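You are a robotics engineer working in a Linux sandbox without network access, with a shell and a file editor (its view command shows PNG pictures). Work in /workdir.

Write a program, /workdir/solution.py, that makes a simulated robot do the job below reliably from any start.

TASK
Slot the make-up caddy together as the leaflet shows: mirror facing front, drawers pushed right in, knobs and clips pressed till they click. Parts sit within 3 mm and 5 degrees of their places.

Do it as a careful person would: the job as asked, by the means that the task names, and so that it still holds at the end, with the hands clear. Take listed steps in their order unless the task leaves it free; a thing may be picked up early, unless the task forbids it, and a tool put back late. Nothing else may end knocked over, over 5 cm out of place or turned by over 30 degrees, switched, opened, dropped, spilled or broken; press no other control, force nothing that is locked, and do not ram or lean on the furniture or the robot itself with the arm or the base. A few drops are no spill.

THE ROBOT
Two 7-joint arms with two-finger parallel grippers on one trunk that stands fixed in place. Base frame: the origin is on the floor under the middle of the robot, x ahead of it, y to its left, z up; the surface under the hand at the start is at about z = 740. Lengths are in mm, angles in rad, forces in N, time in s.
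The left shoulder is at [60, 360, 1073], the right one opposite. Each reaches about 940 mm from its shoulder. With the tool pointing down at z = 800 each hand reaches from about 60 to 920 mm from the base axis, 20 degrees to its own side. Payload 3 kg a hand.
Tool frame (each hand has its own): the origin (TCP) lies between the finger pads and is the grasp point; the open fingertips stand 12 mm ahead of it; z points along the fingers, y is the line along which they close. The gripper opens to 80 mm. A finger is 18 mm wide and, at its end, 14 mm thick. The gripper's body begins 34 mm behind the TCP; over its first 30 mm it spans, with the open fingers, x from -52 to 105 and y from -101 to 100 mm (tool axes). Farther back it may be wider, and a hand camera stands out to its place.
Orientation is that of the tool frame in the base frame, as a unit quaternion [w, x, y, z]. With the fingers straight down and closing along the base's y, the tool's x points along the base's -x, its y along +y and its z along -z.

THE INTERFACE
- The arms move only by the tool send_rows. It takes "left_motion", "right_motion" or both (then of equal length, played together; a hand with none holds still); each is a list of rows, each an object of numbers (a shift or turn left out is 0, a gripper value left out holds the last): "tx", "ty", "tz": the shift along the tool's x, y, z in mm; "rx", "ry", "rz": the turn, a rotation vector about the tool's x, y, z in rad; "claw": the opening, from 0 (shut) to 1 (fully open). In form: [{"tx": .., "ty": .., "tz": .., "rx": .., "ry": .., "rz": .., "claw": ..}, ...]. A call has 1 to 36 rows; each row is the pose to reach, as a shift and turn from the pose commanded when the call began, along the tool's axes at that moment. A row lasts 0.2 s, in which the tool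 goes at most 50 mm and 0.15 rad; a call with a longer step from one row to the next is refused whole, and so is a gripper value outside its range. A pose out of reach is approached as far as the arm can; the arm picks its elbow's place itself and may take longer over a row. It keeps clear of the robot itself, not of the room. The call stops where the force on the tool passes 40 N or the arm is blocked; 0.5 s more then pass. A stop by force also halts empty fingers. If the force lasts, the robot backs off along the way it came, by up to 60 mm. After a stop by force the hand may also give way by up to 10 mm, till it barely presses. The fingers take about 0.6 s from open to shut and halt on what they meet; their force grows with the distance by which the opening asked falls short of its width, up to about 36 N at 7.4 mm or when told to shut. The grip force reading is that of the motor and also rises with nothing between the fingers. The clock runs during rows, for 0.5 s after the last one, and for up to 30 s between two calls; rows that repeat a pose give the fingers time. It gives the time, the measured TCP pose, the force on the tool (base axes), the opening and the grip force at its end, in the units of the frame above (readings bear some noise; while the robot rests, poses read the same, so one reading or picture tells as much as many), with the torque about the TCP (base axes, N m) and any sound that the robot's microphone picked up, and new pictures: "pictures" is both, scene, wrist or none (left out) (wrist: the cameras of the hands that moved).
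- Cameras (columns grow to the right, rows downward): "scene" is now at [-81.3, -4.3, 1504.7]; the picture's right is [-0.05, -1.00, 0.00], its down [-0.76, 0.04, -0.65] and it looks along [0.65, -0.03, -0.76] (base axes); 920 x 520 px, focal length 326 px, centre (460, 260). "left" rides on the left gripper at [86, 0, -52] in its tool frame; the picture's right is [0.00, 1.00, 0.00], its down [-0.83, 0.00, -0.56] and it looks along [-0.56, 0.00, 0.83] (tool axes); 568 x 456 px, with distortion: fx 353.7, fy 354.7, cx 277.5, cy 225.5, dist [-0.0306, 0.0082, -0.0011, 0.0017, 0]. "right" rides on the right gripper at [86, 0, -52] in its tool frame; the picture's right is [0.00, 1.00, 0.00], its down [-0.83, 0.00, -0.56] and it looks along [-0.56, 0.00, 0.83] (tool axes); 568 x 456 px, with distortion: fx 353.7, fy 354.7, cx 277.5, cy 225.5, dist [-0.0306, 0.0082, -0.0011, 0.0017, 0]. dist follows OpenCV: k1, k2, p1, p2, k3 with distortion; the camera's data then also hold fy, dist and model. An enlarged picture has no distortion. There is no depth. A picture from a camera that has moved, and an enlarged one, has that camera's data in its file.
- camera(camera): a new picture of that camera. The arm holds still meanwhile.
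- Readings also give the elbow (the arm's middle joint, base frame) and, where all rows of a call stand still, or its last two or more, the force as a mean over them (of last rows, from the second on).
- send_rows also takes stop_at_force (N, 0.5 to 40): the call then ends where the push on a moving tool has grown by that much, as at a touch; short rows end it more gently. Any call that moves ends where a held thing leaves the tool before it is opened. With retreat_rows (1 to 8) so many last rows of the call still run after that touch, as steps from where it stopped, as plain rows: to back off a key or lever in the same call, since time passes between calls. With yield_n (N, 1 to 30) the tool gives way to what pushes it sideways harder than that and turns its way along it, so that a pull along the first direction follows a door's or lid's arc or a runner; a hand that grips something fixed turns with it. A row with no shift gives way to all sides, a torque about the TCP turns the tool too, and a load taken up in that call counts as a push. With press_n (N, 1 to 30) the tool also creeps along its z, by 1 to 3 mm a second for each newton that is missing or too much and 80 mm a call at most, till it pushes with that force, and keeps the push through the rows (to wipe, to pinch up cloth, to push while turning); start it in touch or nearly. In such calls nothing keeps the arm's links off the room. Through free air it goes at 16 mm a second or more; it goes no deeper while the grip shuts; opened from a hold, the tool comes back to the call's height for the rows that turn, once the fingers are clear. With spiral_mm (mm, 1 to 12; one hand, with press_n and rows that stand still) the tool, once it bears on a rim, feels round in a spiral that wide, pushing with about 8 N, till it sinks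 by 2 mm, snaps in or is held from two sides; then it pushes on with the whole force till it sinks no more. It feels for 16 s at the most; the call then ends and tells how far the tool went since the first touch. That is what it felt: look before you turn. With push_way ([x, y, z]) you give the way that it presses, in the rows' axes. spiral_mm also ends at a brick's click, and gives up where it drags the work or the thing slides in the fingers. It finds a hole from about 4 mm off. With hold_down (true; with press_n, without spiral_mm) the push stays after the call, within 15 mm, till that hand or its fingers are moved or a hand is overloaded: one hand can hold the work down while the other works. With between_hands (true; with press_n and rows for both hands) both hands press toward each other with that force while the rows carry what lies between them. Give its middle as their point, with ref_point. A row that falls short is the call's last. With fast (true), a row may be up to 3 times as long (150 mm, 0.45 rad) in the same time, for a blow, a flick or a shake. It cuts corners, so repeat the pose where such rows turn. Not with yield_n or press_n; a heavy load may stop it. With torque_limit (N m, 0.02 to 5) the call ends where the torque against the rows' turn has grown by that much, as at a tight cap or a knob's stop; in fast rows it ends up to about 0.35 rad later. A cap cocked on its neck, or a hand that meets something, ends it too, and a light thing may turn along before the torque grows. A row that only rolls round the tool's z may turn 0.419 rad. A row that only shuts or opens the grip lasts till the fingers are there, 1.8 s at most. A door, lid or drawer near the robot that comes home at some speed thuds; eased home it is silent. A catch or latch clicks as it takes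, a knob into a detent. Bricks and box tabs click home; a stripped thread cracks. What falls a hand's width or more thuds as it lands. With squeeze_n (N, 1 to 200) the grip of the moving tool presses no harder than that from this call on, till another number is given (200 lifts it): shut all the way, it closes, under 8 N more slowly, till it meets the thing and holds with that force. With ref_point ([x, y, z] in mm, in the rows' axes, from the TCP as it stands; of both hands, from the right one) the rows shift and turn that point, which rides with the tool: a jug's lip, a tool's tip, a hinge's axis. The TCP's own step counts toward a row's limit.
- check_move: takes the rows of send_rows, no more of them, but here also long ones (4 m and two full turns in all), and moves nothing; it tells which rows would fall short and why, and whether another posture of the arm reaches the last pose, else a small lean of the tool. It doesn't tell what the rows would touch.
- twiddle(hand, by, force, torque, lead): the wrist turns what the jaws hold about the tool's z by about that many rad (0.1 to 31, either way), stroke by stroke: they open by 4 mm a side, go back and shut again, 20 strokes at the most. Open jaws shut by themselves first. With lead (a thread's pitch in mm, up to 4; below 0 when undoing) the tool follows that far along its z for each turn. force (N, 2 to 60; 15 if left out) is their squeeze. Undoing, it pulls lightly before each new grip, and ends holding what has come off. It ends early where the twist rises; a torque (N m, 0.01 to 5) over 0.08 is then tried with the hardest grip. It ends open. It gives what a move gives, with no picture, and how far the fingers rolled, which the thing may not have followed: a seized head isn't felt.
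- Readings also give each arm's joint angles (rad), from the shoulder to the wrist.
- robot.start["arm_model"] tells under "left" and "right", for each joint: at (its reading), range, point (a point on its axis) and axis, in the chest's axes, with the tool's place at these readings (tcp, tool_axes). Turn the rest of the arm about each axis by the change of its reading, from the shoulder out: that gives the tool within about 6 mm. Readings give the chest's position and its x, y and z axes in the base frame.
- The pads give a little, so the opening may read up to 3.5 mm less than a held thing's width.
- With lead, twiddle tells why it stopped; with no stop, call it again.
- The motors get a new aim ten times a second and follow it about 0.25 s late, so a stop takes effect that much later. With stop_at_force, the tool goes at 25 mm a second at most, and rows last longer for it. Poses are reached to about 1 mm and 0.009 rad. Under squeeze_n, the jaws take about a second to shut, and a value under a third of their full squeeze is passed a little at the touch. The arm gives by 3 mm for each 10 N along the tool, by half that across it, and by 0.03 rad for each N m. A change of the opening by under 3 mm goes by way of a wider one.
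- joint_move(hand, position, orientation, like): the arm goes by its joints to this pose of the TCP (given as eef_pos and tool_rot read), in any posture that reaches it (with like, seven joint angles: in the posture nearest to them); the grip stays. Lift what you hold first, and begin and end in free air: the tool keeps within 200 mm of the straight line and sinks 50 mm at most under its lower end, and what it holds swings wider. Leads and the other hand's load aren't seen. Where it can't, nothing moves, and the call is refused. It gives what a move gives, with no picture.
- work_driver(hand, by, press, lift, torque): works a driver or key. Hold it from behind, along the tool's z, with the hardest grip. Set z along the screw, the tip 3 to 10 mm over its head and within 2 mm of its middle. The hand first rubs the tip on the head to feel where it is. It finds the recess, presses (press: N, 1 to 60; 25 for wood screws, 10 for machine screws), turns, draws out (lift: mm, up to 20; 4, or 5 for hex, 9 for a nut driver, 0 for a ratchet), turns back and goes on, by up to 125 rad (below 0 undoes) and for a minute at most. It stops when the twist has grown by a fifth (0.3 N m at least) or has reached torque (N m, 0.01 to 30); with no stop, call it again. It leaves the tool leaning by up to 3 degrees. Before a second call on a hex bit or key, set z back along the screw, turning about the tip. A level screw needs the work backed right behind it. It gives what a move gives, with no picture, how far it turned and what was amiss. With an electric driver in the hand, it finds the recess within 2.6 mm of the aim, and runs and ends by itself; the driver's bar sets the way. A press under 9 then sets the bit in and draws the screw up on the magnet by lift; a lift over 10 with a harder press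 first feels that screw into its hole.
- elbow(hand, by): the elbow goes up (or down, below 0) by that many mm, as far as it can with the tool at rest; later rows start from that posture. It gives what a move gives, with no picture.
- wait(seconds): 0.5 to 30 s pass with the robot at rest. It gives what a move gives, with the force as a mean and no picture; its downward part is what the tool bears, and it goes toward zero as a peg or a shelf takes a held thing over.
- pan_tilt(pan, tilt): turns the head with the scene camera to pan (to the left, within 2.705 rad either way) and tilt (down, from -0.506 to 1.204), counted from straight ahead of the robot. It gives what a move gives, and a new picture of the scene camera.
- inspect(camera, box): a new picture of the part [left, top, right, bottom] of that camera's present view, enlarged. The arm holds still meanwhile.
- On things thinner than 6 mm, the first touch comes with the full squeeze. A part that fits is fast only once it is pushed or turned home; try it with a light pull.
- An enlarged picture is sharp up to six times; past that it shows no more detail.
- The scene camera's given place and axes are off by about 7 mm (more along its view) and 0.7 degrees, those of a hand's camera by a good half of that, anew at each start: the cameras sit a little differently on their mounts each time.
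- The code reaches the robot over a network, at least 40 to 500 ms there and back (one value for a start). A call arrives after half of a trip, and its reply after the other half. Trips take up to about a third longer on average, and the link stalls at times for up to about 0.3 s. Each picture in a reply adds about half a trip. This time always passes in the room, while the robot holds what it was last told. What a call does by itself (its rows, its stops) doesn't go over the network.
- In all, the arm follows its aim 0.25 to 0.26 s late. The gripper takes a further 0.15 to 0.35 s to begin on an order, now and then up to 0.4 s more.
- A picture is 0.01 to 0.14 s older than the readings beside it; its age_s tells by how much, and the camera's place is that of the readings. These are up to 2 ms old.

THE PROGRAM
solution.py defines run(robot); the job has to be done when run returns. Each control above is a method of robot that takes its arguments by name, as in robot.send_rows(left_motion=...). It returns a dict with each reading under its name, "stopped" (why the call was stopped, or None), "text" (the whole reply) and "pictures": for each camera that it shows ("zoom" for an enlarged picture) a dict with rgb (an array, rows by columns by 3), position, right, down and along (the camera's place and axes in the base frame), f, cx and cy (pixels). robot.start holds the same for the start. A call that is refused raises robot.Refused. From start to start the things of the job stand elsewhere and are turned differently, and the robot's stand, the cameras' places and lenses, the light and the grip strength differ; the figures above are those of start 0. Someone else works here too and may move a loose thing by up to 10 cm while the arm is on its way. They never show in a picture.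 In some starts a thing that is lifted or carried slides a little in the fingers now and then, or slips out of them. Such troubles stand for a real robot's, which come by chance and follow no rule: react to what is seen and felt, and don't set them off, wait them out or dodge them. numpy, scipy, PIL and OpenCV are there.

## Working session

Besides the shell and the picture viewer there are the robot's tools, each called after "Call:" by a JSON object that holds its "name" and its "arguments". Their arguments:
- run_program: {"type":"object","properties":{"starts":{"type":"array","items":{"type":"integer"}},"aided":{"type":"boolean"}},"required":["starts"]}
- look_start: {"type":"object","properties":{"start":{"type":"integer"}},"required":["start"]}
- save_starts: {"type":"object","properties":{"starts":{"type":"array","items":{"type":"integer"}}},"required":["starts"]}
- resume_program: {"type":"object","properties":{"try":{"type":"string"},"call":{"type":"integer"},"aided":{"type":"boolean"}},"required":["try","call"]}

Start 0 reads:
clock: 0.0
left_eef_pos: [581.2, 189.7, 1034.6]
left_tool_rot: [0.0, 0.0, 1.0, 0.0]
left_wrist_force: [0.3, 0.7, -0.7]
left_torque: [0.0, 0.0, -0.03]
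left_grip_width: 80.2
left_grasp_force: 0.1
left_joint angles: [0.23, 0.04, 0.086, 2.117, -0.003, 0.984, 0.318]
left_elbow: [151.2, 329.4, 1389.2]
right_eef_pos: [569.9, -289.8, 1071.9]
right_tool_rot: [0.0, 0.0, 1.0, 0.0]
right_wrist_force: [0.0, -0.5, 1.0]
right_torque: [0.0, 0.02, -0.04]
right_grip_width: 80.0
right_grasp_force: 0.1
right_joint angles: [0.082, -0.096, 0.054, 2.18, 0.005, 1.058, 0.133]
right_elbow: [110.4, -352.3, 1394.4]
chest position: [0.0, -0.1, 1072.8]
chest axes: [[1.0, 0.0, 0.0], [0.0, 1.0, 0.0], [0.0, 0.0, 1.0]]
head pan, tilt: [-0.052, 0.862]
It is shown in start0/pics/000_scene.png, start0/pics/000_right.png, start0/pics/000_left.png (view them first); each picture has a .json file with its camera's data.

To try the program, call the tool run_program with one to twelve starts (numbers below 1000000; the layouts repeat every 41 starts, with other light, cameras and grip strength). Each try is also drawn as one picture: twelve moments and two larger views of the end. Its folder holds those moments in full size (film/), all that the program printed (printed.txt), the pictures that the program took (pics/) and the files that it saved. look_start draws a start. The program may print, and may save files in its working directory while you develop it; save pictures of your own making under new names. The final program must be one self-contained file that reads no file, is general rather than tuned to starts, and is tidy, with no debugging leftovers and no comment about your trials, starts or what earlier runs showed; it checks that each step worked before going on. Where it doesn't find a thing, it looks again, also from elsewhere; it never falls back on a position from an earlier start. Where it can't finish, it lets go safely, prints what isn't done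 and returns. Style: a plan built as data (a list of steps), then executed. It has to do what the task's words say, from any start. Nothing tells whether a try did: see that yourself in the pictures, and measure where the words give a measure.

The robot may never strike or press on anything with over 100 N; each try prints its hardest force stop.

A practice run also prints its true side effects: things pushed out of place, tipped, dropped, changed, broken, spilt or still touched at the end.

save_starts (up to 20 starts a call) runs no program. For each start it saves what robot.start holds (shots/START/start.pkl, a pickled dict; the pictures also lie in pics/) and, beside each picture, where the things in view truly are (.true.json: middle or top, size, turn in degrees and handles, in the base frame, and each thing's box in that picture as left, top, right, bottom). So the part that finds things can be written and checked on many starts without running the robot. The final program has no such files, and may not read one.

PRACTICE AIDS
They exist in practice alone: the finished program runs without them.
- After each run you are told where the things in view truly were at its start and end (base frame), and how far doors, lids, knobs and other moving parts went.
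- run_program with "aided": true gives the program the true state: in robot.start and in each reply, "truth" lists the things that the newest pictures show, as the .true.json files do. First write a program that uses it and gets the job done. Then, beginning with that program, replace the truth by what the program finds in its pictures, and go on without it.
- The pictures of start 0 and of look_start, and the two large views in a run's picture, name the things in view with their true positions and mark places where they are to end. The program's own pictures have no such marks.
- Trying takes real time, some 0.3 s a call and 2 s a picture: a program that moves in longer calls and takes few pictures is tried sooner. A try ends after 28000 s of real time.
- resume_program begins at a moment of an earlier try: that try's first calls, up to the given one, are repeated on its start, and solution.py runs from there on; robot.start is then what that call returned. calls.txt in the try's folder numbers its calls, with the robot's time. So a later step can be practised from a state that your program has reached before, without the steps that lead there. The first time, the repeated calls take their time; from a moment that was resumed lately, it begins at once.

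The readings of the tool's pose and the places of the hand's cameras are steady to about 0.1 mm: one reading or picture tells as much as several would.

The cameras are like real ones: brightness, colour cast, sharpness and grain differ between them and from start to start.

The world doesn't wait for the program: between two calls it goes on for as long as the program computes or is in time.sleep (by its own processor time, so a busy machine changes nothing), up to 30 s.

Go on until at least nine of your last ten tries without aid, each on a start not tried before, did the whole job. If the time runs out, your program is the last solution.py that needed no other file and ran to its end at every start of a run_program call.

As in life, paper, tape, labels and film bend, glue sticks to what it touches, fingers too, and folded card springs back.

```bash
cd /workdir; ls -laR . | head -50; cat start0/pics/*.json; nproc; free -g; python3 --version
```

```text
.:
total 16
drwxr-xr-x  4 agent agent 4096 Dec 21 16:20 .
drwxr-xr-x 22 root  root  4096 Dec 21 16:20 ..
drwxr-xr-x  2 agent agent 4096 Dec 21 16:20 pics
drwxr-xr-x  3 agent agent 4096 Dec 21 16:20 start0

./pics:
total 8
drwxr-xr-x 2 agent agent 4096 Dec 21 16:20 .
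drwxr-xr-x 4 agent agent 4096 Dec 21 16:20 ..

./start0:
total 12
drwxr-xr-x 3 agent agent 4096 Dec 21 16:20 .
drwxr-xr-x 4 agent agent 4096 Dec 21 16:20 ..
drwxr-xr-x 2 agent agent 4096 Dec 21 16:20 pics

./start0/pics:
total 1232
drwxr-xr-x 2 agent agent   4096 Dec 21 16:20 .
drwxr-xr-x 3 agent agent   4096 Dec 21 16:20 ..
-rw-r--r-- 1 agent agent    273 Jan  1  1970 000_left.json
-rw-r--r-- 1 agent agent 331686 Jan  1  1970 000_left.png
-rw-r--r-- 1 agent agent    274 Jan  1  1970 000_right.json
-rw-r--r-- 1 agent agent 330834 Jan  1  1970 000_right.png
-rw-r--r-- 1 agent agent    196 Jan  1  1970 000_scene.json
-rw-r--r-- 1 agent agent 576775 Jan  1  1970 000_scene.png
{"position": [495.1, 189.3, 1086.2], "right": [0.0002, 1.0, -0.0017], "down": [0.8263, 0.0008, 0.5632], "along": [0.5632, -0.0016, -0.8263], "f": 353.7, "cx": 277.5, "cy": 225.5, "fy": 354.7, "dist": [-0.0306, 0.0082, -0.0011, 0.0017, 0], "model": "radial", "age_s": 0.023}{"position": [483.7, -289.8, 1124.9], "right": [0.0004, 1.0, -0.0016], "down": [0.8264, 0.0006, 0.5632], "along": [0.5632, -0.0015, -0.8264], "f": 353.7, "cx": 277.5, "cy": 225.5, "fy": 354.7, "dist": [-0.0306, 0.0082, -0.0011, 0.0017, 0], "model": "radial", "age_s": 0.034}{"position": [-81.3, -4.3, 1504.7], "right": [-0.0517, -0.9987, 0.0], "down": [-0.7584, 0.0392, -0.6506], "along": [0.6497, -0.0336, -0.7594], "f": 326.3, "cx": 460.0, "cy": 260.0, "age_s": 0.039}2
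               total        used        free      shared  buff/cache   available
Mem:               3           0           3           0           0           3
Swap:              0           0           0
Python 3.13.15
```

View /workdir/start0/pics/000_scene.png

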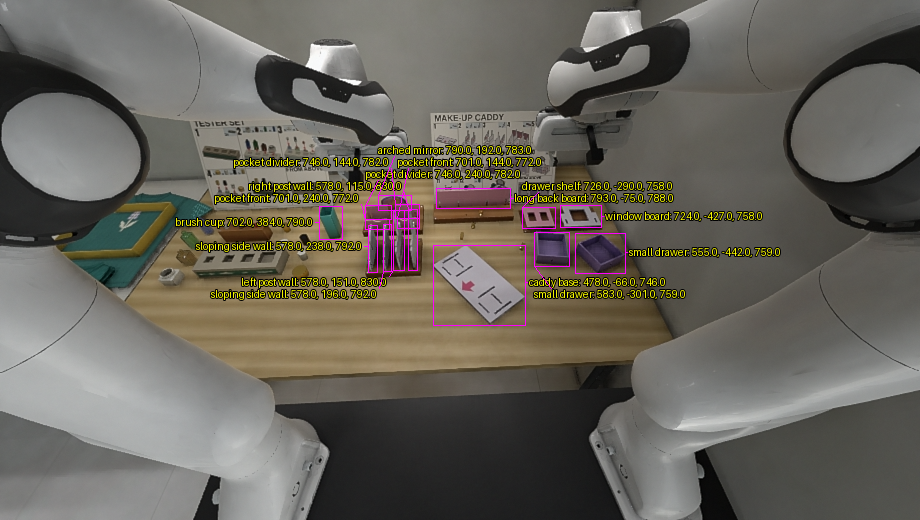

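View /workdir/start0/pics/000_right.png

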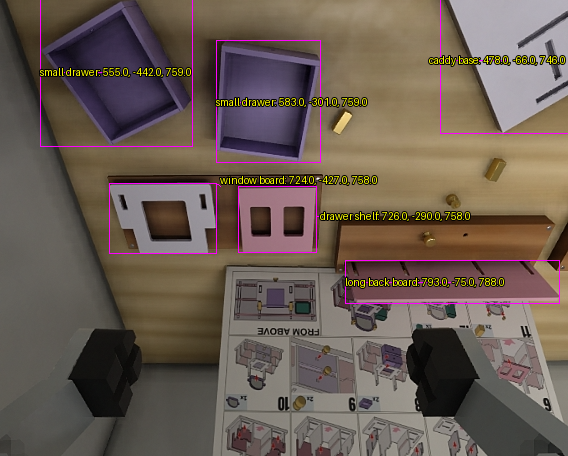

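View /workdir/start0/pics/000_left.png

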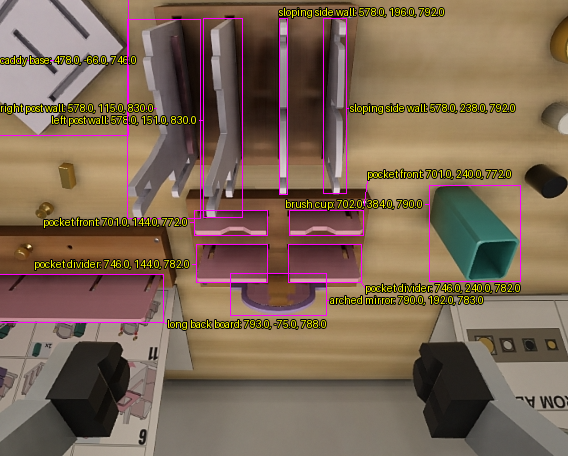

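Call:
{"name": "save_starts", "arguments": {"starts": [0,1,2,3,4,5,6,7,8,9,10,11,12,13,14,15,16,17,18,19]}}

```text
shots/0: start.pkl, pics/000_scene.true.json, pics/000_right.true.json, pics/000_left.true.json
shots/1: start.pkl, pics/000_scene.true.json, pics/000_right.true.json, pics/000_left.true.json
shots/2: start.pkl, pics/000_scene.true.json, pics/000_right.true.json, pics/000_left.true.json
shots/3: start.pkl, pics/000_scene.true.json, pics/000_right.true.json, pics/000_left.true.json
shots/4: start.pkl, pics/000_scene.true.json, pics/000_right.true.json, pics/000_left.true.json
shots/5: start.pkl, pics/000_scene.true.json, pics/000_right.true.json, pics/000_left.true.json
shots/6: start.pkl, pics/000_scene.true.json, pics/000_right.true.json, pics/000_left.true.json
shots/7: start.pkl, pics/000_scene.true.json, pics/000_right.true.json, pics/000_left.true.json
shots/8: start.pkl, pics/000_scene.true.json, pics/000_right.true.json, pics/000_left.true.json
shots/9: start.pkl, pics/000_scene.true.json, pics/000_right.true.json, pics/000_left.true.json
shots/10: start.pkl, pics/000_scene.true.json, pics/000_right.true.json, pics/000_left.true.json
shots/11: start.pkl, pics/000_scene.true.json, pics/000_right.true.json, pics/000_left.true.json
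shots/12: start.pkl, pics/000_scene.true.json, pics/000_right.true.json, pics/000_left.true.json
shots/13: start.pkl, pics/000_scene.true.json, pics/000_right.true.json, pics/000_left.true.json
shots/14: start.pkl, pics/000_scene.true.json, pics/000_right.true.json, pics/000_left.true.json
shots/15: start.pkl, pics/000_scene.true.json, pics/000_right.true.json, pics/000_left.true.json
shots/16: start.pkl, pics/000_scene.true.json, pics/000_right.true.json, pics/000_left.true.json
shots/17: start.pkl, pics/000_scene.true.json, pics/000_right.true.json, pics/000_left.true.json
shots/18: start.pkl, pics/000_scene.true.json, pics/000_right.true.json, pics/000_left.true.json
shots/19: start.pkl, pics/000_scene.true.json, pics/000_right.true.json, pics/000_left.true.json
```

Call:
{"name": "look_start", "arguments": {"start": 1}}

```text
clock: 0.0
left_eef_pos: [620.5, 175.4, 1000.4]
left_tool_rot: [0.0, 0.0, 1.0, 0.0]
left_wrist_force: [-0.4, -0.2, -0.8]
left_torque: [0.0, 0.01, -0.01]
left_grip_width: 79.9
left_grasp_force: 0.0
left_joint angles: [0.206, 0.201, 0.117, 2.0, -0.028, 0.942, 0.339]
left_elbow: [196.6, 321.4, 1366.6]
right_eef_pos: [574.4, -312.4, 979.8]
right_tool_rot: [0.0, 0.0, 1.0, 0.0]
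right_wrist_force: [0.5, 0.0, 0.0]
right_torque: [-0.01, -0.02, 0.01]
right_grip_width: 79.9
right_grasp_force: 0.1
right_joint angles: [0.089, 0.026, 0.002, 2.292, 0.0, 0.824, 0.093]
right_elbow: [149.1, -353.0, 1388.0]
chest position: [0.0, -0.1, 1073.0]
chest axes: [[1.0, 0.0004, 0.0], [-0.0004, 1.0, 0.0], [0.0, 0.0, 1.0]]
head pan, tilt: [-0.045, 0.84]
pictures: runs/002_start1/pics/000_scene.png, runs/002_start1/pics/000_right.png, runs/002_start1/pics/000_left.png
```

```bash
cd /workdir; ls -R shots/0 runs; cat shots/0/pics/000_scene.true.json; echo; python3 -c "
import pickle
s=pickle.load(open('shots/0/start.pkl','rb'))
for k,v in s.items():
    if k=='pictures':
        for c,p in v.items(): print(c,{a:(b.shape if a=='rgb' else b) for a,b in p.items()})
    else: print(k,repr(v))
"; pip list 2>/dev/null
```

```text
runs:
002_start1

runs/002_start1:
pics

runs/002_start1/pics:
000_left.json
000_left.png
000_right.json
000_right.png
000_scene.json
000_scene.png

shots/0:
pics
start.pkl

shots/0/pics:
000_left.json
000_left.png
000_left.true.json
000_right.json
000_right.png
000_right.true.json
000_scene.json
000_scene.png
000_scene.true.json
{"time_s": 0.0, "things": [{"name": "caddy base", "centre": [478.0, -66.0, 746.0], "size": [252.0, 128.0, 12.0], "yaw": -143.0, "tilt": 0, "foot_top_z": [740.0, 752.0], "box": [433, 245, 525, 325]}, {"name": "sloping side wall", "centre": [578.0, 238.0, 792.0], "size": [5.0, 116.0, 92.0], "yaw": -90.0, "tilt": 0, "foot_top_z": [746.0, 838.0], "box": [368, 225, 377, 272]}, {"name": "left post wall", "centre": [578.0, 151.0, 830.0], "size": [10.0, 116.0, 168.0], "yaw": -90.0, "tilt": 0, "foot_top_z": [746.0, 914.0], "box": [393, 210, 404, 270]}, {"name": "sloping side wall", "centre": [578.0, 196.0, 792.0], "size": [5.0, 116.0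, 92.0], "yaw": -90.0, "tilt": 0, "foot_top_z": [746.0, 838.0], "box": [383, 224, 391, 271]}, {"name": "right post wall", "centre": [578.0, 115.0, 830.0], "size": [10.0, 116.0, 168.0], "yaw": -90.0, "tilt": 0, "foot_top_z": [746.0, 914.0], "box": [408, 209, 417, 270]}, {"name": "pocket front", "centre": [701.0, 240.0, 772.0], "size": [72.0, 5.0, 52.0], "yaw": 90.0, "tilt": 0, "foot_top_z": [746.0, 797.0], "box": [365, 219, 389, 229]}, {"name": "pocket divider", "centre": [746.0, 240.0, 782.0], "size": [72.0, 5.0, 72.0], "yaw": 90.0, "tilt": 0, "foot_top_z": [746.0, 818.0], "box": [365, 205, 391, 219]}, {"name": "pocket front", "centre": [701.0, 144.0, 772.0], "size": [72.0, 5.0, 52.0], "yaw": -90.0, "tilt": 0, "foot_top_z": [746.0, 797.0], "box": [397, 218, 419, 228]}, {"name": "pocket divider", "centre": [746.0, 144.0, 782.0], "size": [72.0, 5.0, 72.0], "yaw": -90.0, "tilt": 0, "foot_top_z": [746.0, 818.0], "box": [395, 204, 419, 218]}, {"name": "arched mirror", "centre": [790.0, 192.0, 783.0], "size": [112.0, 6.0, 74.0], "yaw": -90.0, "tilt": 0, "foot_top_z": [746.0, 820.0], "box": [378, 195, 411, 210]}, {"name": "long back board", "centre": [793.0, -75.0, 788.0], "size": [247.0, 5.0, 84.0], "yaw": -90.0, "tilt": 0, "foot_top_z": [746.0, 830.0], "box": [436, 188, 510, 208]}, {"name": "drawer shelf", "centre": [726.0, -290.0, 758.0], "size": [91.0, 95.0, 5.0], "yaw": -90.0, "tilt": 0, "foot_top_z": [756.0, 761.0], "box": [522, 207, 555, 228]}, {"name": "window board", "centre": [724.0, -427.0, 758.0], "size": [120.0, 102.0, 5.0], "yaw": -90.0, "tilt": 0, "foot_top_z": [756.0, 761.0], "box": [560, 205, 601, 227]}, {"name": "small drawer", "centre": [583.0, -301.0, 759.0], "size": [90.0, 37.0, 100.0], "yaw": -99.0, "tilt": 90, "foot_top_z": [740.0, 777.0], "box": [534, 232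, 569, 266]}, {"name": "small drawer", "centre": [555.0, -442.0, 759.0], "size": [90.0, 37.0, 100.0], "yaw": -67.0, "tilt": 90, "foot_top_z": [740.0, 777.0], "box": [575, 233, 625, 273]}, {"name": "brush cup", "centre": [702.0, 384.0, 790.0], "size": [48.0, 38.0, 100.0], "yaw": 4.0, "tilt": 0, "foot_top_z": [740.0, 840.0], "box": [319, 206, 342, 239]}]}
stopped None
text 'clock: 0.0\nleft_eef_pos: [581.2, 189.7, 1034.6]\nleft_tool_rot: [0.0, 0.0, 1.0, 0.0]\nleft_wrist_force: [0.3, 0.7, -0.7]\nleft_torque: [0.0, 0.0, -0.03]\nleft_grip_width: 80.2\nleft_grasp_force: 0.1\nleft_joint angles: [0.23, 0.04, 0.086, 2.117, -0.003, 0.984, 0.318]\nleft_elbow: [151.2, 329.4, 1389.2]\nright_eef_pos: [569.9, -289.8, 1071.9]\nright_tool_rot: [0.0, 0.0, 1.0, 0.0]\nright_wrist_force: [0.0, -0.5, 1.0]\nright_torque: [0.0, 0.02, -0.04]\nright_grip_width: 80.0\nright_grasp_force: 0.1\nright_joint angles: [0.082, -0.096, 0.054, 2.18, 0.005, 1.058, 0.133]\nright_elbow: [110.4, -352.3, 1394.4]\nchest position: [0.0, -0.1, 1072.8]\nchest axes: [[1.0, 0.0, 0.0], [0.0, 1.0, 0.0], [0.0, 0.0, 1.0]]\nhead pan, tilt: [-0.052, 0.862]'
clock 0.0
left_eef_pos [581.2, 189.7, 1034.6]
left_tool_rot [0.0, 0.0, 1.0, 0.0]
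left_wrist_force [0.3, 0.7, -0.7]
left_torque [0.0, 0.0, -0.03]
left_grip_width 80.2
left_grasp_force 0.1
left_joint angles [0.23, 0.04, 0.086, 2.117, -0.003, 0.984, 0.318]
left_elbow [151.2, 329.4, 1389.2]
right_eef_pos [569.9, -289.8, 1071.9]
right_tool_rot [0.0, 0.0, 1.0, 0.0]
right_wrist_force [0.0, -0.5, 1.0]
right_torque [0.0, 0.02, -0.04]
right_grip_width 80.0
right_grasp_force 0.1
right_joint angles [0.082, -0.096, 0.054, 2.18, 0.005, 1.058, 0.133]
right_elbow [110.4, -352.3, 1394.4]
chest position [0.0, -0.1, 1072.8]
chest axes [[1.0, 0.0, 0.0], [0.0, 1.0, 0.0], [0.0, 0.0, 1.0]]
head pan, tilt [-0.052, 0.862]
scene {'position': array([ -81.3,   -4.3, 1504.7]), 'right': array([-0.0517, -0.9987,  0.    ]), 'down': array([-0.7584,  0.0392, -0.6506]), 'along': array([ 0.6497, -0.0336, -0.7594]), 'f': 326.3, 'cx': 460.0, 'cy': 260.0, 'age_s': 0.039, 'rgb': (520, 920, 3)}
right {'position': array([ 483.7, -289.8, 1124.9]), 'right': array([ 4.0e-04,  1.0e+00, -1.6e-03]), 'down': array([8.264e-01, 6.000e-04, 5.632e-01]), 'along': array([ 0.5632, -0.0015, -0.8264]), 'f': 353.7, 'cx': 277.5, 'cy': 225.5, 'fy': 354.7, 'dist': array([-0.0306,  0.0082, -0.0011,  0.0017,  0.    ]), 'model': 'radial', 'age_s': 0.034, 'rgb': (456, 568, 3)}
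left {'position': array([ 495.1,  189.3, 1086.2]), 'right': array([ 2.0e-04,  1.0e+00, -1.7e-03]), 'down': array([8.263e-01, 8.000e-04, 5.632e-01]), 'along': array([ 0.5632, -0.0016, -0.8263]), 'f': 353.7, 'cx': 277.5, 'cy': 225.5, 'fy': 354.7, 'dist': array([-0.0306,  0.0082, -0.0011,  0.0017,  0.    ]), 'model': 'radial', 'age_s': 0.023, 'rgb': (456, 568, 3)}
arm_model {'left': {'at': [0.23073, 0.03944, 0.08517, 2.11778, -0.00401, 0.98454, 0.31817], 'range': [[-2.86234, 2.86234], [-1.72788, 1.72788], [-2.86234, 2.86234], [0.10472, 3.03687], [-2.86234, 2.86234], [-0.57596, 3.12414], [-3.64774, 2.07694]], 'point': [[60.0, 360.0, 0.0], [60.0, 360.0, 0.0], [72.1, 357.1, 315.8], [150.5, 331.5, 312.5], [497.8, 217.5, 168.8], [497.8, 217.5, 168.8], [581.4, 190.0, 61.7]], 'axis': [[0.0, 0.0, -1.0], [0.2287, 0.9735, 0.0], [-0.0384, 0.009, -0.9992], [0.3107, 0.9505, -0.0034], [-0.7912, 0.2605, 0.5533], [0.3128, 0.9498, 0.0], [0.0, 0.0, 1.0]], 'slides': [False, False, False, False, False, False, False], 'tcp': [581.3, 190.0, -38.3], 'tool_axes': [[-1.0, 0.0, 0.0], [0.0, 1.0, 0.0], [0.0, 0.0, -1.0]]}, 'right': {'at': [0.08186, -0.09669, 0.05376, 2.17992, 0.00593, 1.05837, 0.13247], 'range': [[-2.86234, 2.86234], [-1.72788, 1.72788], [-2.86234, 2.86234], [0.10472, 3.03687], [-2.86234, 2.86234], [-0.57596, 3.12414], [-3.64774, 2.07694]], 'point': [[60.0, -360.0, 0.0], [60.0, -360.0, 0.0], [29.6, -362.5, 314.5], [111.0, -351.4, 322.5], [482.7, -301.4, 206.1], [482.7, -301.4, 206.1], [569.9, -289.7, 99.1]], 'axis': [[0.0, 0.0, 1.0], [-0.0817, 0.9967, 0.0], [-0.0962, -0.0079, 0.9953], [-0.1349, 0.9908, -0.0052], [0.8639, 0.1151, -0.4904], [-0.132, 0.9912, 0.0], [-0.0001, 0.0, -1.0]], 'slides': [False, False, False, False, False, False, False], 'tcp': [569.9, -289.7, -0.9], 'tool_axes':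 [[-1.0, 0.0, 0.0001], [0.0, 1.0, 0.0], [-0.0001, 0.0, -1.0]]}}
```

View /workdir/runs/002_start1/pics/000_scene.png

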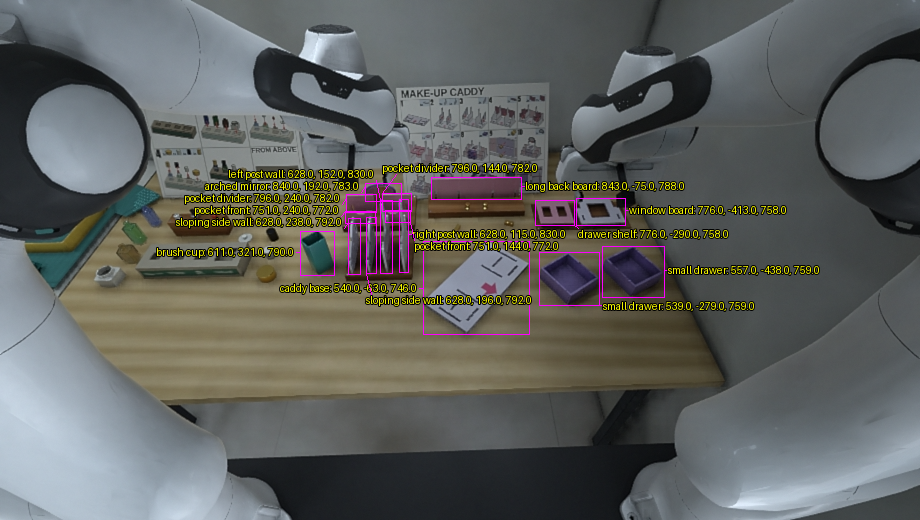

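Call:
{"name": "save_starts", "arguments": {"starts": [20,21,22,23,24,25,26,27,28,29]}}

```text
shots/20: start.pkl, pics/000_scene.true.json, pics/000_right.true.json, pics/000_left.true.json
shots/21: start.pkl, pics/000_scene.true.json, pics/000_right.true.json, pics/000_left.true.json
shots/22: start.pkl, pics/000_scene.true.json, pics/000_right.true.json, pics/000_left.true.json
shots/23: start.pkl, pics/000_scene.true.json, pics/000_right.true.json, pics/000_left.true.json
shots/24: start.pkl, pics/000_scene.true.json, pics/000_right.true.json, pics/000_left.true.json
shots/25: start.pkl, pics/000_scene.true.json, pics/000_right.true.json, pics/000_left.true.json
shots/26: start.pkl, pics/000_scene.true.json, pics/000_right.true.json, pics/000_left.true.json
shots/27: start.pkl, pics/000_scene.true.json, pics/000_right.true.json, pics/000_left.true.json
shots/28: start.pkl, pics/000_scene.true.json, pics/000_right.true.json, pics/000_left.true.json
shots/29: start.pkl, pics/000_scene.true.json, pics/000_right.true.json, pics/000_left.true.json
```

```bash
cd /workdir; python3 -c "
import json,pickle
for i in range(20):
    T={}
    for c in ['scene','left','right']:
        for t in json.load(open(f'shots/{i}/pics/000_{c}.true.json'))['things']:
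            T[(t['name'],tuple(t['centre']))]=t
    s=pickle.load(open(f'shots/{i}/start.pkl','rb'))
    print(i,s['left_eef_pos'],s['right_eef_pos'],s['chest position'])
    print('   ','; '.join(f\"{''.join(w[:3] for w in t['name'].split())} {int(t['centre'][0])},{int(t['centre'][1])},{int(t['centre'][2])} y{int(t['yaw'])}\" for t in T.values()))
"; python3 -c "import cv2,scipy,numpy,PIL;print(cv2.__version__,scipy.__version__,numpy.__version__,PIL.__version__)"; python3 -c "import matplotlib"; python3 -c "import mujoco"
```

```text
0 [581.2, 189.7, 1034.6] [569.9, -289.8, 1071.9] [0.0, -0.1, 1072.8]
    cadbas 478,-66,746 y-143; slosidwal 578,238,792 y-90; lefposwal 578,151,830 y-90; slosidwal 578,196,792 y-90; rigposwal 578,115,830 y-90; pocfro 701,240,772 y90; pocdiv 746,240,782 y90; pocfro 701,144,772 y-90; pocdiv 746,144,782 y-90; arcmir 790,192,783 y-90; lonbacboa 793,-75,788 y-90; drashe 726,-290,758 y-90; winboa 724,-427,758 y-90; smadra 583,-301,759 y-99; smadra 555,-442,759 y-67; brucup 702,384,790 y4
1 [620.5, 175.4, 1000.4] [574.4, -312.4, 979.8] [0.0, -0.1, 1073.0]
    cadbas 540,-63,746 y-40; slosidwal 628,238,792 y-90; lefposwal 628,152,830 y-90; slosidwal 628,196,792 y-90; rigposwal 628,115,830 y-90; pocfro 751,240,772 y90; pocdiv 796,240,782 y90; pocfro 751,144,772 y-90; pocdiv 796,144,782 y-90; arcmir 840,192,783 y-90; lonbacboa 843,-75,788 y-90; drashe 776,-290,758 y-90; winboa 776,-413,758 y-89; smadra 539,-279,759 y-57; smadra 557,-438,759 y-63; brucup 611,321,790 y132
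2 [569.2, 110.3, 1056.9] [566.4, -355.5, 1050.1] [0.1, 0.0, 1072.9]
    cadbas 510,-38,746 y-4; slosidwal 578,188,792 y-90; lefposwal 578,102,830 y-90; slosidwal 578,146,792 y-90; rigposwal 578,65,830 y-90; pocfro 701,190,772 y90; pocdiv 746,190,782 y90; pocfro 701,94,772 y-90; pocdiv 746,94,782 y-90; arcmir 790,142,783 y-90; lonbacboa 793,-125,788 y-90; drashe 734,-332,758 y-91; winboa 724,-477,758 y-90; smadra 534,-298,759 y-115; smadra 541,-477,759 y-108; brucup 503,297,790 y-15
3 [519.2, 149.5, 999.4] [481.1, -328.4, 1031.4] [-0.1, -0.1, 1072.9]
    cadbas 437,-99,746 y-3; slosidwal 578,138,792 y-90; lefposwal 578,52,830 y-90; slosidwal 578,96,792 y-90; rigposwal 578,15,830 y-90; pocfro 701,140,772 y90; pocdiv 746,140,782 y90; pocfro 701,44,772 y-90; pocdiv 746,44,782 y-90; arcmir 790,92,783 y-90; lonbacboa 793,-175,788 y-90; drashe 726,-390,758 y-90; winboa 724,-527,758 y-90; smadra 524,-303,759 y-103; smadra 508,-445,759 y-125; brucup 546,277,790 y-138
4 [648.2, 110.3, 1051.9] [462.2, -413.1, 1061.7] [-0.0, 0.1, 1073.0]
    cadbas 503,-160,746 y8; slosidwal 578,138,792 y-90; lefposwal 578,51,830 y-90; slosidwal 578,96,792 y-90; rigposwal 578,15,830 y-90; pocfro 701,140,772 y90; pocdiv 746,140,782 y90; pocfro 701,44,772 y-90; pocdiv 746,44,782 y-90; arcmir 790,92,783 y-90; lonbacboa 793,-175,788 y-90; drashe 726,-390,758 y-90; winboa 724,-527,758 y-90; smadra 503,-394,759 y-87; smadra 573,-505,759 y-85; brucup 462,235,790 y112
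5 [668.1, 128.7, 1004.3] [576.3, -342.2, 1071.6] [0.0, 0.2, 1072.9]
    cadbas 504,-124,746 y-47; slosidwal 578,188,792 y-90; lefposwal 578,102,830 y-90; slosidwal 578,146,792 y-90; rigposwal 578,65,830 y-90; pocfro 701,190,772 y90; pocdiv 746,190,782 y90; pocfro 701,94,772 y-90; pocdiv 746,94,782 y-90; arcmir 790,142,783 y-90; lonbacboa 793,-125,788 y-90; drashe 726,-340,758 y-90; winboa 724,-477,758 y-90; smadra 450,-343,759 y-73; smadra 591,-360,759 y-100; brucup 774,262,790 y0
6 [521.1, 128.0, 1004.2] [549.6, -295.8, 1066.0] [-0.0, 0.1, 1073.0]
    cadbas 561,-54,746 y-103; slosidwal 578,238,792 y-90; lefposwal 578,151,830 y-90; slosidwal 578,196,792 y-90; rigposwal 578,115,830 y-90; pocfro 701,240,772 y90; pocdiv 746,240,782 y90; pocfro 701,144,772 y-90; pocdiv 746,144,782 y-90; arcmir 790,192,783 y-90; lonbacboa 793,-75,788 y-90; drashe 720,-304,754 y-89; winboa 724,-427,758 y-90; smadra 505,-274,759 y-55; smadra 565,-440,759 y-125; brucup 531,352,790 y36
7 [589.3, 207.9, 1011.1] [513.6, -250.5, 1033.6] [-0.0, -0.1, 1072.9]
    cadbas 487,-50,746 y-173; slosidwal 628,238,792 y-90; lefposwal 628,152,830 y-90; slosidwal 628,196,792 y-90; rigposwal 628,115,830 y-90; pocfro 751,240,772 y90; pocdiv 796,240,782 y90; pocfro 751,144,772 y-90; pocdiv 796,144,782 y-90; arcmir 840,192,783 y-90; lonbacboa 843,-75,788 y-90; drashe 776,-290,758 y-90; winboa 772,-427,758 y-91; smadra 536,-216,759 y-78; smadra 633,-383,759 y-119; brucup 562,318,790 y37
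8 [476.7, 191.1, 1006.9] [432.2, -277.5, 991.2] [0.0, -0.0, 1073.0]
    cadbas 487,-68,746 y-123; slosidwal 578,238,792 y-90; lefposwal 578,152,830 y-90; slosidwal 578,196,792 y-90; rigposwal 578,115,830 y-90; pocfro 701,240,772 y90; pocdiv 746,240,782 y90; pocfro 701,144,772 y-90; pocdiv 746,144,782 y-90; arcmir 790,192,783 y-90; lonbacboa 793,-75,788 y-90; drashe 730,-302,754 y-94; winboa 728,-430,758 y-87; smadra 530,-279,759 y-93; smadra 502,-420,759 y-60; brucup 547,300,790 y-162
9 [581.1, 176.1, 1083.6] [470.2, -261.4, 1078.8] [-0.0, 0.1, 1073.0]
    cadbas 563,-97,746 y-88; slosidwal 578,238,792 y-90; lefposwal 578,151,830 y-90; slosidwal 578,196,792 y-90; rigposwal 578,115,830 y-90; pocfro 701,240,772 y90; pocdiv 746,240,782 y90; pocfro 701,144,772 y-90; pocdiv 746,144,782 y-90; arcmir 790,192,783 y-90; lonbacboa 793,-75,788 y-90; drashe 726,-290,758 y-90; winboa 724,-427,758 y-90; smadra 503,-289,759 y-88; smadra 514,-414,759 y-80; brucup 404,122,790 y138
10 [539.6, 180.1, 1035.7] [558.4, -248.7, 1066.9] [-0.1, -0.1, 1073.0]
    cadbas 489,-35,746 y38; slosidwal 578,238,792 y-90; lefposwal 578,152,830 y-90; slosidwal 578,196,792 y-90; rigposwal 578,115,830 y-90; pocfro 701,240,772 y90; pocdiv 746,240,782 y90; pocfro 701,144,772 y-90; pocdiv 746,144,782 y-90; arcmir 790,192,783 y-90; lonbacboa 793,-75,788 y-90; drashe 731,-298,758 y-92; winboa 724,-427,758 y-90; smadra 493,-245,759 y-90; smadra 460,-440,759 y-76; brucup 381,282,790 y-40
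11 [617.7, 230.7, 1056.8] [590.1, -271.1, 1030.8] [0.0, -0.0, 1073.1]
    cadbas 553,-43,746 y-87; slosidwal 578,238,792 y-90; lefposwal 578,152,830 y-90; slosidwal 578,196,792 y-90; rigposwal 578,115,830 y-90; pocfro 701,240,772 y90; pocdiv 746,240,782 y90; pocfro 701,144,772 y-90; pocdiv 746,144,782 y-90; arcmir 790,192,783 y-90; lonbacboa 793,-75,788 y-90; drashe 732,-306,755 y-89; winboa 724,-427,758 y-90; smadra 519,-261,759 y-101; smadra 571,-464,759 y-112; brucup 721,394,790 y155
12 [513.5, 172.9, 1077.4] [492.2, -264.4, 1019.5] [-0.1, 0.1, 1072.9]
    cadbas 477,-44,746 y-38; slosidwal 578,238,792 y-90; lefposwal 578,152,830 y-90; slosidwal 578,196,792 y-90; rigposwal 578,115,830 y-90; pocfro 701,240,772 y90; pocdiv 746,240,782 y90; pocfro 701,144,772 y-90; pocdiv 746,144,782 y-90; arcmir 790,192,783 y-90; lonbacboa 793,-75,788 y-90; drashe 726,-290,758 y-90; winboa 724,-427,758 y-90; smadra 596,-262,759 y-56; smadra 529,-463,759 y-70; brucup 681,346,790 y104
13 [503.7, 133.3, 1030.7] [449.4, -265.5, 1076.5] [0.0, 0.1, 1073.1]
    cadbas 480,-75,746 y-173; slosidwal 578,238,792 y-90; lefposwal 578,152,830 y-90; slosidwal 578,196,792 y-90; rigposwal 578,115,830 y-90; pocfro 701,240,772 y90; pocdiv 746,240,782 y90; pocfro 701,144,772 y-90; pocdiv 746,144,782 y-90; arcmir 790,192,783 y-90; lonbacboa 793,-75,788 y-90; drashe 726,-290,758 y-90; winboa 726,-427,758 y-88; smadra 482,-225,759 y-83; smadra 587,-463,759 y-75; brucup 687,-66,790 y-45
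14 [650.7, 191.6, 1064.4] [551.2, -331.5, 1004.1] [0.1, 0.0, 1072.9]
    cadbas 496,-61,746 y-126; slosidwal 578,238,792 y-90; lefposwal 578,151,830 y-90; slosidwal 578,196,792 y-90; rigposwal 578,115,830 y-90; pocfro 701,240,772 y90; pocdiv 746,240,782 y90; pocfro 701,144,772 y-90; pocdiv 746,144,782 y-90; arcmir 790,192,783 y-90; lonbacboa 793,-75,788 y-90; drashe 734,-304,754 y-90; winboa 724,-427,758 y-90; smadra 475,-290,759 y-85; smadra 477,-434,759 y-106; brucup 341,243,790 y98
15 [513.4, 212.7, 1029.5] [533.3, -318.3, 1050.0] [0.0, -0.0, 1073.0]
    cadbas 553,-49,746 y78; slosidwal 578,238,792 y-90; lefposwal 578,151,830 y-90; slosidwal 578,196,792 y-90; rigposwal 578,115,830 y-90; pocfro 701,240,772 y90; pocdiv 746,240,782 y90; pocfro 701,144,772 y-90; pocdiv 746,144,782 y-90; arcmir 790,192,783 y-90; lonbacboa 793,-75,788 y-90; drashe 730,-301,758 y-95; winboa 724,-427,758 y-90; smadra 606,-314,759 y-91; smadra 488,-443,759 y-102; brucup 740,340,790 y-135
16 [644.1, 151.2, 1032.3] [508.3, -317.9, 1050.1] [-0.1, -0.0, 1073.0]
    cadbas 489,-84,746 y-165; slosidwal 578,238,792 y-90; lefposwal 578,152,830 y-90; slosidwal 578,196,792 y-90; rigposwal 578,115,830 y-90; pocfro 701,240,772 y90; pocdiv 746,240,782 y90; pocfro 701,144,772 y-90; pocdiv 746,144,782 y-90; arcmir 790,192,783 y-90; lonbacboa 793,-75,788 y-90; drashe 726,-290,758 y-90; winboa 724,-427,758 y-90; smadra 553,-265,759 y-71; smadra 491,-438,759 y-110; brucup 409,196,790 y134
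17 [559.0, 163.1, 1009.9] [643.1, -272.2, 1008.4] [0.1, -0.1, 1073.1]
    cadbas 477,-26,746 y22; slosidwal 578,238,792 y-90; lefposwal 578,152,830 y-90; slosidwal 578,196,792 y-90; rigposwal 578,115,830 y-90; pocfro 701,240,772 y90; pocdiv 746,240,782 y90; pocfro 701,144,772 y-90; pocdiv 746,144,782 y-90; arcmir 790,192,783 y-90; lonbacboa 793,-75,788 y-90; drashe 726,-290,758 y-90; winboa 724,-427,758 y-90; smadra 455,-295,759 y-95; smadra 573,-453,759 y-97; brucup 412,294,790 y22
18 [534.2, 198.4, 1049.6] [538.1, -309.5, 1080.3] [-0.0, 0.0, 1073.0]
    cadbas 457,-112,746 y153; slosidwal 578,238,792 y-90; lefposwal 578,151,830 y-90; slosidwal 578,196,792 y-90; rigposwal 578,115,830 y-90; pocfro 701,240,772 y90; pocdiv 746,240,782 y90; pocfro 701,144,772 y-90; pocdiv 746,144,782 y-90; arcmir 790,192,783 y-90; lonbacboa 793,-75,788 y-90; drashe 726,-290,758 y-90; winboa 724,-427,758 y-90; smadra 538,-299,759 y-86; smadra 561,-432,759 y-90; brucup 723,333,790 y165
19 [425.5, 566.3, 1049.8] [421.2, -361.9, 1081.0] [-0.1, -0.2, 1073.0]
    cadbas 497,-146,746 y111; slosidwal 578,138,792 y-90; lefposwal 578,52,830 y-90; slosidwal 578,96,792 y-90; rigposwal 578,15,830 y-90; pocfro 701,140,772 y90; pocdiv 746,140,782 y90; pocfro 701,44,772 y-90; pocdiv 746,44,782 y-90; arcmir 790,92,783 y-90; lonbacboa 793,-175,788 y-90; drashe 733,-399,758 y-91; winboa 724,-527,758 y-90; smadra 561,-373,759 y-95; smadra 488,-516,759 y-74; brucup 620,260,790 y-69
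4.12.0 1.16.1 2.3.5 12.3.0Traceback (most recent call last):
  File "<string>", line 1, in <module>
    import matplotlib
ModuleNotFoundError: No module named 'matplotlib'
```

```bash
mkdir -p /workdir/dev; cd /workdir; cat > dev/base.py <<'EOF'
import numpy as np, pickle, time
import cv2
from scipy.spatial.transform import Rotation as Rot

def quat_R(q): return Rot.from_quat([q[1], q[2], q[3], q[0]]).as_matrix()
def R_quat(R):
    x, y, z, w = Rot.from_matrix(R).as_quat(); return [float(w), float(x), float(y), float(z)]
def Rz(a): return Rot.from_euler('z', a, degrees=True).as_matrix()
def Ry(a): return Rot.from_euler('y', a, degrees=True).as_matrix()
def Rx(a): return Rot.from_euler('x', a, degrees=True).as_matrix()
DOWN = np.diag([-1., 1., -1.])
CAMP = np.array([86., 0, -52])
CAMR = np.array([[0, 1, 0], [-0.8263, 0, -0.5632], [-0.5632, 0, 0.8263]]).T

class Bot:
    def __init__(s, robot):
        s.r = robot; s.last = robot.start; s.n = 0
        s.cmd = {h: s.pose(h) for h in ('left', 'right')}
    def pose(s, h):
        return np.array(s.last[h + '_eef_pos'], float), quat_R(s.last[h + '_tool_rot'])
    def rows(s, h, p, R, step=40., astep=0.13, claw=None):
        p0, R0 = s.cmd[h]
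        d = R0.T @ (np.array(p, float) - p0); w = Rot.from_matrix(R0.T @ R).as_rotvec()
        n = max(1, int(np.ceil(max(np.linalg.norm(d) / step, np.linalg.norm(w) / astep))))
        out = []
        for i in range(1, n + 1):
            f = i / n
            r = dict(zip(('tx', 'ty', 'tz', 'rx', 'ry', 'rz'), map(float, np.r_[d * f, w * f])))
            if claw is not None: r['claw'] = claw
            out.append(r)
        return out
    def move(s, h, p, R, step=40., claw=None, **kw):
        rows = s.rows(h, p, R, step, claw=claw)
        s.last = s.r.send_rows(**{h + '_motion': rows}, **kw)
        if s.last['stopped']:
            print('STOPPED', s.last['text']); s.cmd[h] = s.pose(h)
        else:
            s.cmd[h] = (np.array(p, float), R)
            e = s.pose(h)[0] - p
            if np.linalg.norm(e) > 3:
                print('SHORT', e, s.last['text']); s.cmd[h] = s.pose(h)
        return s.last
    def save(s, name, pic, extra=None):
        pickle.dump(dict(pic=pic, state={k: v for k, v in s.last.items() if k != 'pictures'}, extra=extra), open(name + '.pkl', 'wb'))
        cv2.imwrite(name + '.png', pic['rgb'][..., ::-1])
    def snap(s, cam, name):
        r = s.r.camera(camera=cam); s.last = {**s.last, **r}; s.save(name, r['pictures'][cam]); return r['pictures'][cam]
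    def zoom(s, cam, box, name):
        r = s.r.inspect(camera=cam, box=[int(b) for b in box]); s.last = {**s.last, **r}; s.save(name, r['pictures']['zoom']); return r['pictures']['zoom']
EOF
cat > dev/ex1.py <<'EOF'
def run(robot):
    b = Bot(robot)
    r = robot.inspect(camera='scene', box=[420, 100, 570, 215]); print(r['text']); print({k:(v.shape if k=='rgb' else v) for k,v in r['pictures']['zoom'].items()})
    b.save('z_scene', r['pictures']['zoom'])
    b.zoom('scene', [350, 180, 500, 290], 'z_racks')
    b.zoom('scene', [420, 180, 640, 330], 'z_right')
    R = Ry(-35) @ DOWN
    b.move('right', [700, -130, 1000], R)
    print(b.last['text'])
    b.snap('right', 'leaf')
    for i in range(3):
        for j in range(3):
            b.zoom('right', [i*180, j*140, i*180+208, j*140+176], f'leaf_{i}{j}')
EOF
cat dev/base.py dev/ex1.py > solution.py
```

```text
(no output)
```

Call:
{"name": "run_program", "arguments": {"starts": [0], "aided": true}}

```text
start 0: the program ran to its end; ended at 7 s after 14 calls; force stops 0; side effects: none; picture: runs/004_start0/film.png
truly, at the start (base frame, mm): caddy base middle [478.0, -66.0, 746.0], turned -143.0 degrees; sloping side wall middle [578.0, 238.0, 792.0], turned -90.0 degrees; left post wall middle [578.0, 151.0, 830.0], turned -90.0 degrees; sloping side wall middle [578.0, 196.0, 792.0], turned -90.0 degrees; right post wall middle [578.0, 115.0, 830.0], turned -90.0 degrees; pocket front middle [701.0, 240.0, 772.0], turned 90.0 degrees; pocket divider middle [746.0, 240.0, 782.0], turned 90.0 degrees; pocket front middle [701.0, 144.0, 772.0], turned -90.0 degrees; pocket divider middle [746.0, 144.0, 782.0], turned -90.0 degrees; arched mirror middle [790.0, 192.0, 783.0], turned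 -90.0 degrees; long back board middle [793.0, -75.0, 788.0], turned -90.0 degrees; drawer shelf middle [726.0, -290.0, 758.0], turned -90.0 degrees; window board middle [724.0, -427.0, 758.0], turned -90.0 degrees; small drawer middle [583.0, -301.0, 759.0], turned -99.0 degrees; small drawer middle [555.0, -442.0, 759.0], turned -67.0 degrees; brush cup middle [702.0, 384.0, 790.0], turned 4.0 degrees
truly, at the end (base frame, mm): caddy base middle [478.0, -66.0, 746.0], turned -143.0 degrees; sloping side wall middle [578.0, 238.0, 792.0], turned -90.0 degrees; left post wall middle [578.0, 151.0, 830.0], turned -90.0 degrees; sloping side wall middle [578.0, 196.0, 792.0], turned -90.0 degrees; right post wall middle [578.0, 115.0, 830.0], turned -90.0 degrees; pocket front middle [701.0, 240.0, 772.0], turned 90.0 degrees; pocket divider middle [746.0, 240.0, 782.0], turned 90.0 degrees; pocket front middle [701.0, 144.0, 772.0], turned -90.0 degrees; pocket divider middle [746.0, 144.0, 782.0], turned -90.0 degrees; arched mirror middle [790.0, 192.0, 783.0], turned -90.0 degrees; long back board middle [793.0, -75.0, 788.0], turned -90.0 degrees; drawer shelf middle [726.0, -290.0, 758.0], turned -90.0 degrees; window board middle [724.0, -427.0, 758.0], turned -90.0 degrees; small drawer middle [583.0, -301.0, 759.0], turned -99.0 degrees; small drawer middle [555.0, -442.0, 759.0], turned -67.0 degrees; brush cup middle [702.0, 384.0, 790.0], turned 4.0 degrees
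4.52 times; it has an f, cx and cy of its own
{'position': array([ -81.3,   -4.3, 1504.7]), 'right': array([-0.0517, -0.9987,  0.    ]), 'down': array([-0.7584,  0.0392, -0.6506]), 'along': array([ 0.6497, -0.0336, -0.7594]), 'f': 1475.6, 'cx': 301.7, 'cy': 723.5, 'age_s': 0.033, 'rgb': (520, 920, 3)}
clock: 3.1
left_eef_pos: [581.1, 189.5, 1034.8]
left_tool_rot: [0.0, 0.0, 1.0, 0.0]
left_wrist_force: [-0.5, 0.5, 0.3]
left_torque: [0.03, 0.01, 0.01]
left_grip_width: 80.2
left_grasp_force: 0.1
left_joint angles: [0.23, 0.04, 0.086, 2.117, -0.003, 0.984, 0.318]
left_elbow: [150.7, 329.7, 1386.5]
right_eef_pos: [700.1, -131.5, 999.9]
right_tool_rot: [0.299, 0.001, 0.954, -0.002]
right_wrist_force: [-0.6, 0.1, 0.3]
right_torque: [-0.01, -0.01, -0.01]
right_grip_width: 80.0
right_grasp_force: 0.1
right_joint angles: [0.326, 0.304, -0.009, 2.04, -0.707, 0.283, 0.955]
right_elbow: [225.5, -302.1, 1351.2]
right joints allow a turn about the tool's z of: [2.443, -4.887]
chest position: [-0.2, -0.2, 1072.8]
chest axes: [[1.0, 0.0, 0.0001], [0.0, 1.0, 0.0001], [-0.0001, -0.0001, 1.0]]
head pan, tilt: [-0.052, 0.862]
```

```bash
cd /workdir; ls -R runs/004_start0 | head -80; cat runs/004_start0/calls.txt
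```

```text
runs/004_start0:
calls.txt
film
film.png
leaf.pkl
leaf.png
leaf_00.pkl
leaf_00.png
leaf_01.pkl
leaf_01.png
leaf_02.pkl
leaf_02.png
leaf_10.pkl
leaf_10.png
leaf_11.pkl
leaf_11.png
leaf_12.pkl
leaf_12.png
leaf_20.pkl
leaf_20.png
leaf_21.pkl
leaf_21.png
leaf_22.pkl
leaf_22.png
pics
printed.txt
solution.py
z_racks.pkl
z_racks.png
z_right.pkl
z_right.png
z_scene.pkl
z_scene.png

runs/004_start0/film:
00_0s.png
01_0s.png
02_0s.png
03_6s.png
04_6s.png
05_6s.png
06_6s.png
07_6s.png
08_6s.png
09_7s.png
10_7s.png
11_7s.png

runs/004_start0/pics:
000_left.json
000_left.png
000_right.json
000_right.png
000_scene.json
000_scene.png
001_zoom.json
001_zoom.png
002_zoom.json
002_zoom.png
003_zoom.json
003_zoom.png
005_right.json
005_right.png
006_zoom.json
006_zoom.png
007_zoom.json
007_zoom.png
008_zoom.json
008_zoom.png
009_zoom.json
009_zoom.png
010_zoom.json
010_zoom.png
012_zoom.json
012_zoom.png
013_zoom.json
013_zoom.png
014_zoom.json
014_zoom.png
015_zoom.json
1 0.2 s inspect
2 0.6 s inspect
3 1.0 s inspect
4 3.1 s send_rows
5 3.4 s camera
6 3.8 s inspect
7 4.2 s inspect
8 4.5 s inspect
9 5.0 s inspect
10 5.3 s inspect
11 5.8 s inspect
12 6.2 s inspect
13 6.6 s inspect
14 7.0 s inspect
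```

View /workdir/runs/004_start0/film.png

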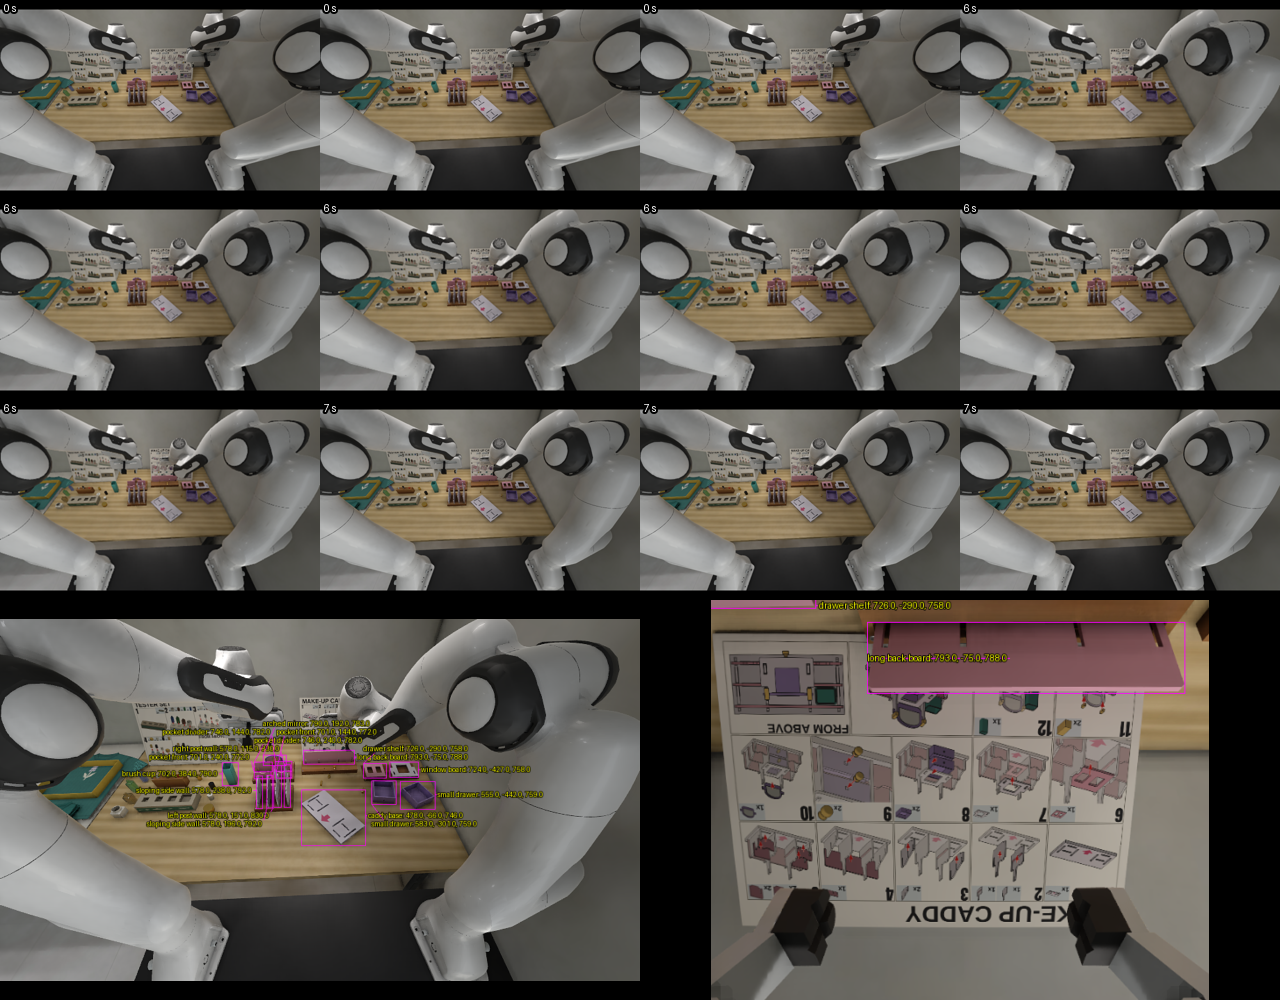

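```bash
cd /workdir/runs/004_start0; python3 -c "
import cv2,numpy as np
ims=[[cv2.imread(f'leaf_{i}{j}.png') for i in range(3)] for j in range(3)]
m=np.vstack([np.hstack(r) for r in ims])
cv2.imwrite('/workdir/pics/leafm.png',m[::-1,::-1])
"
```

```text
(no output)
```

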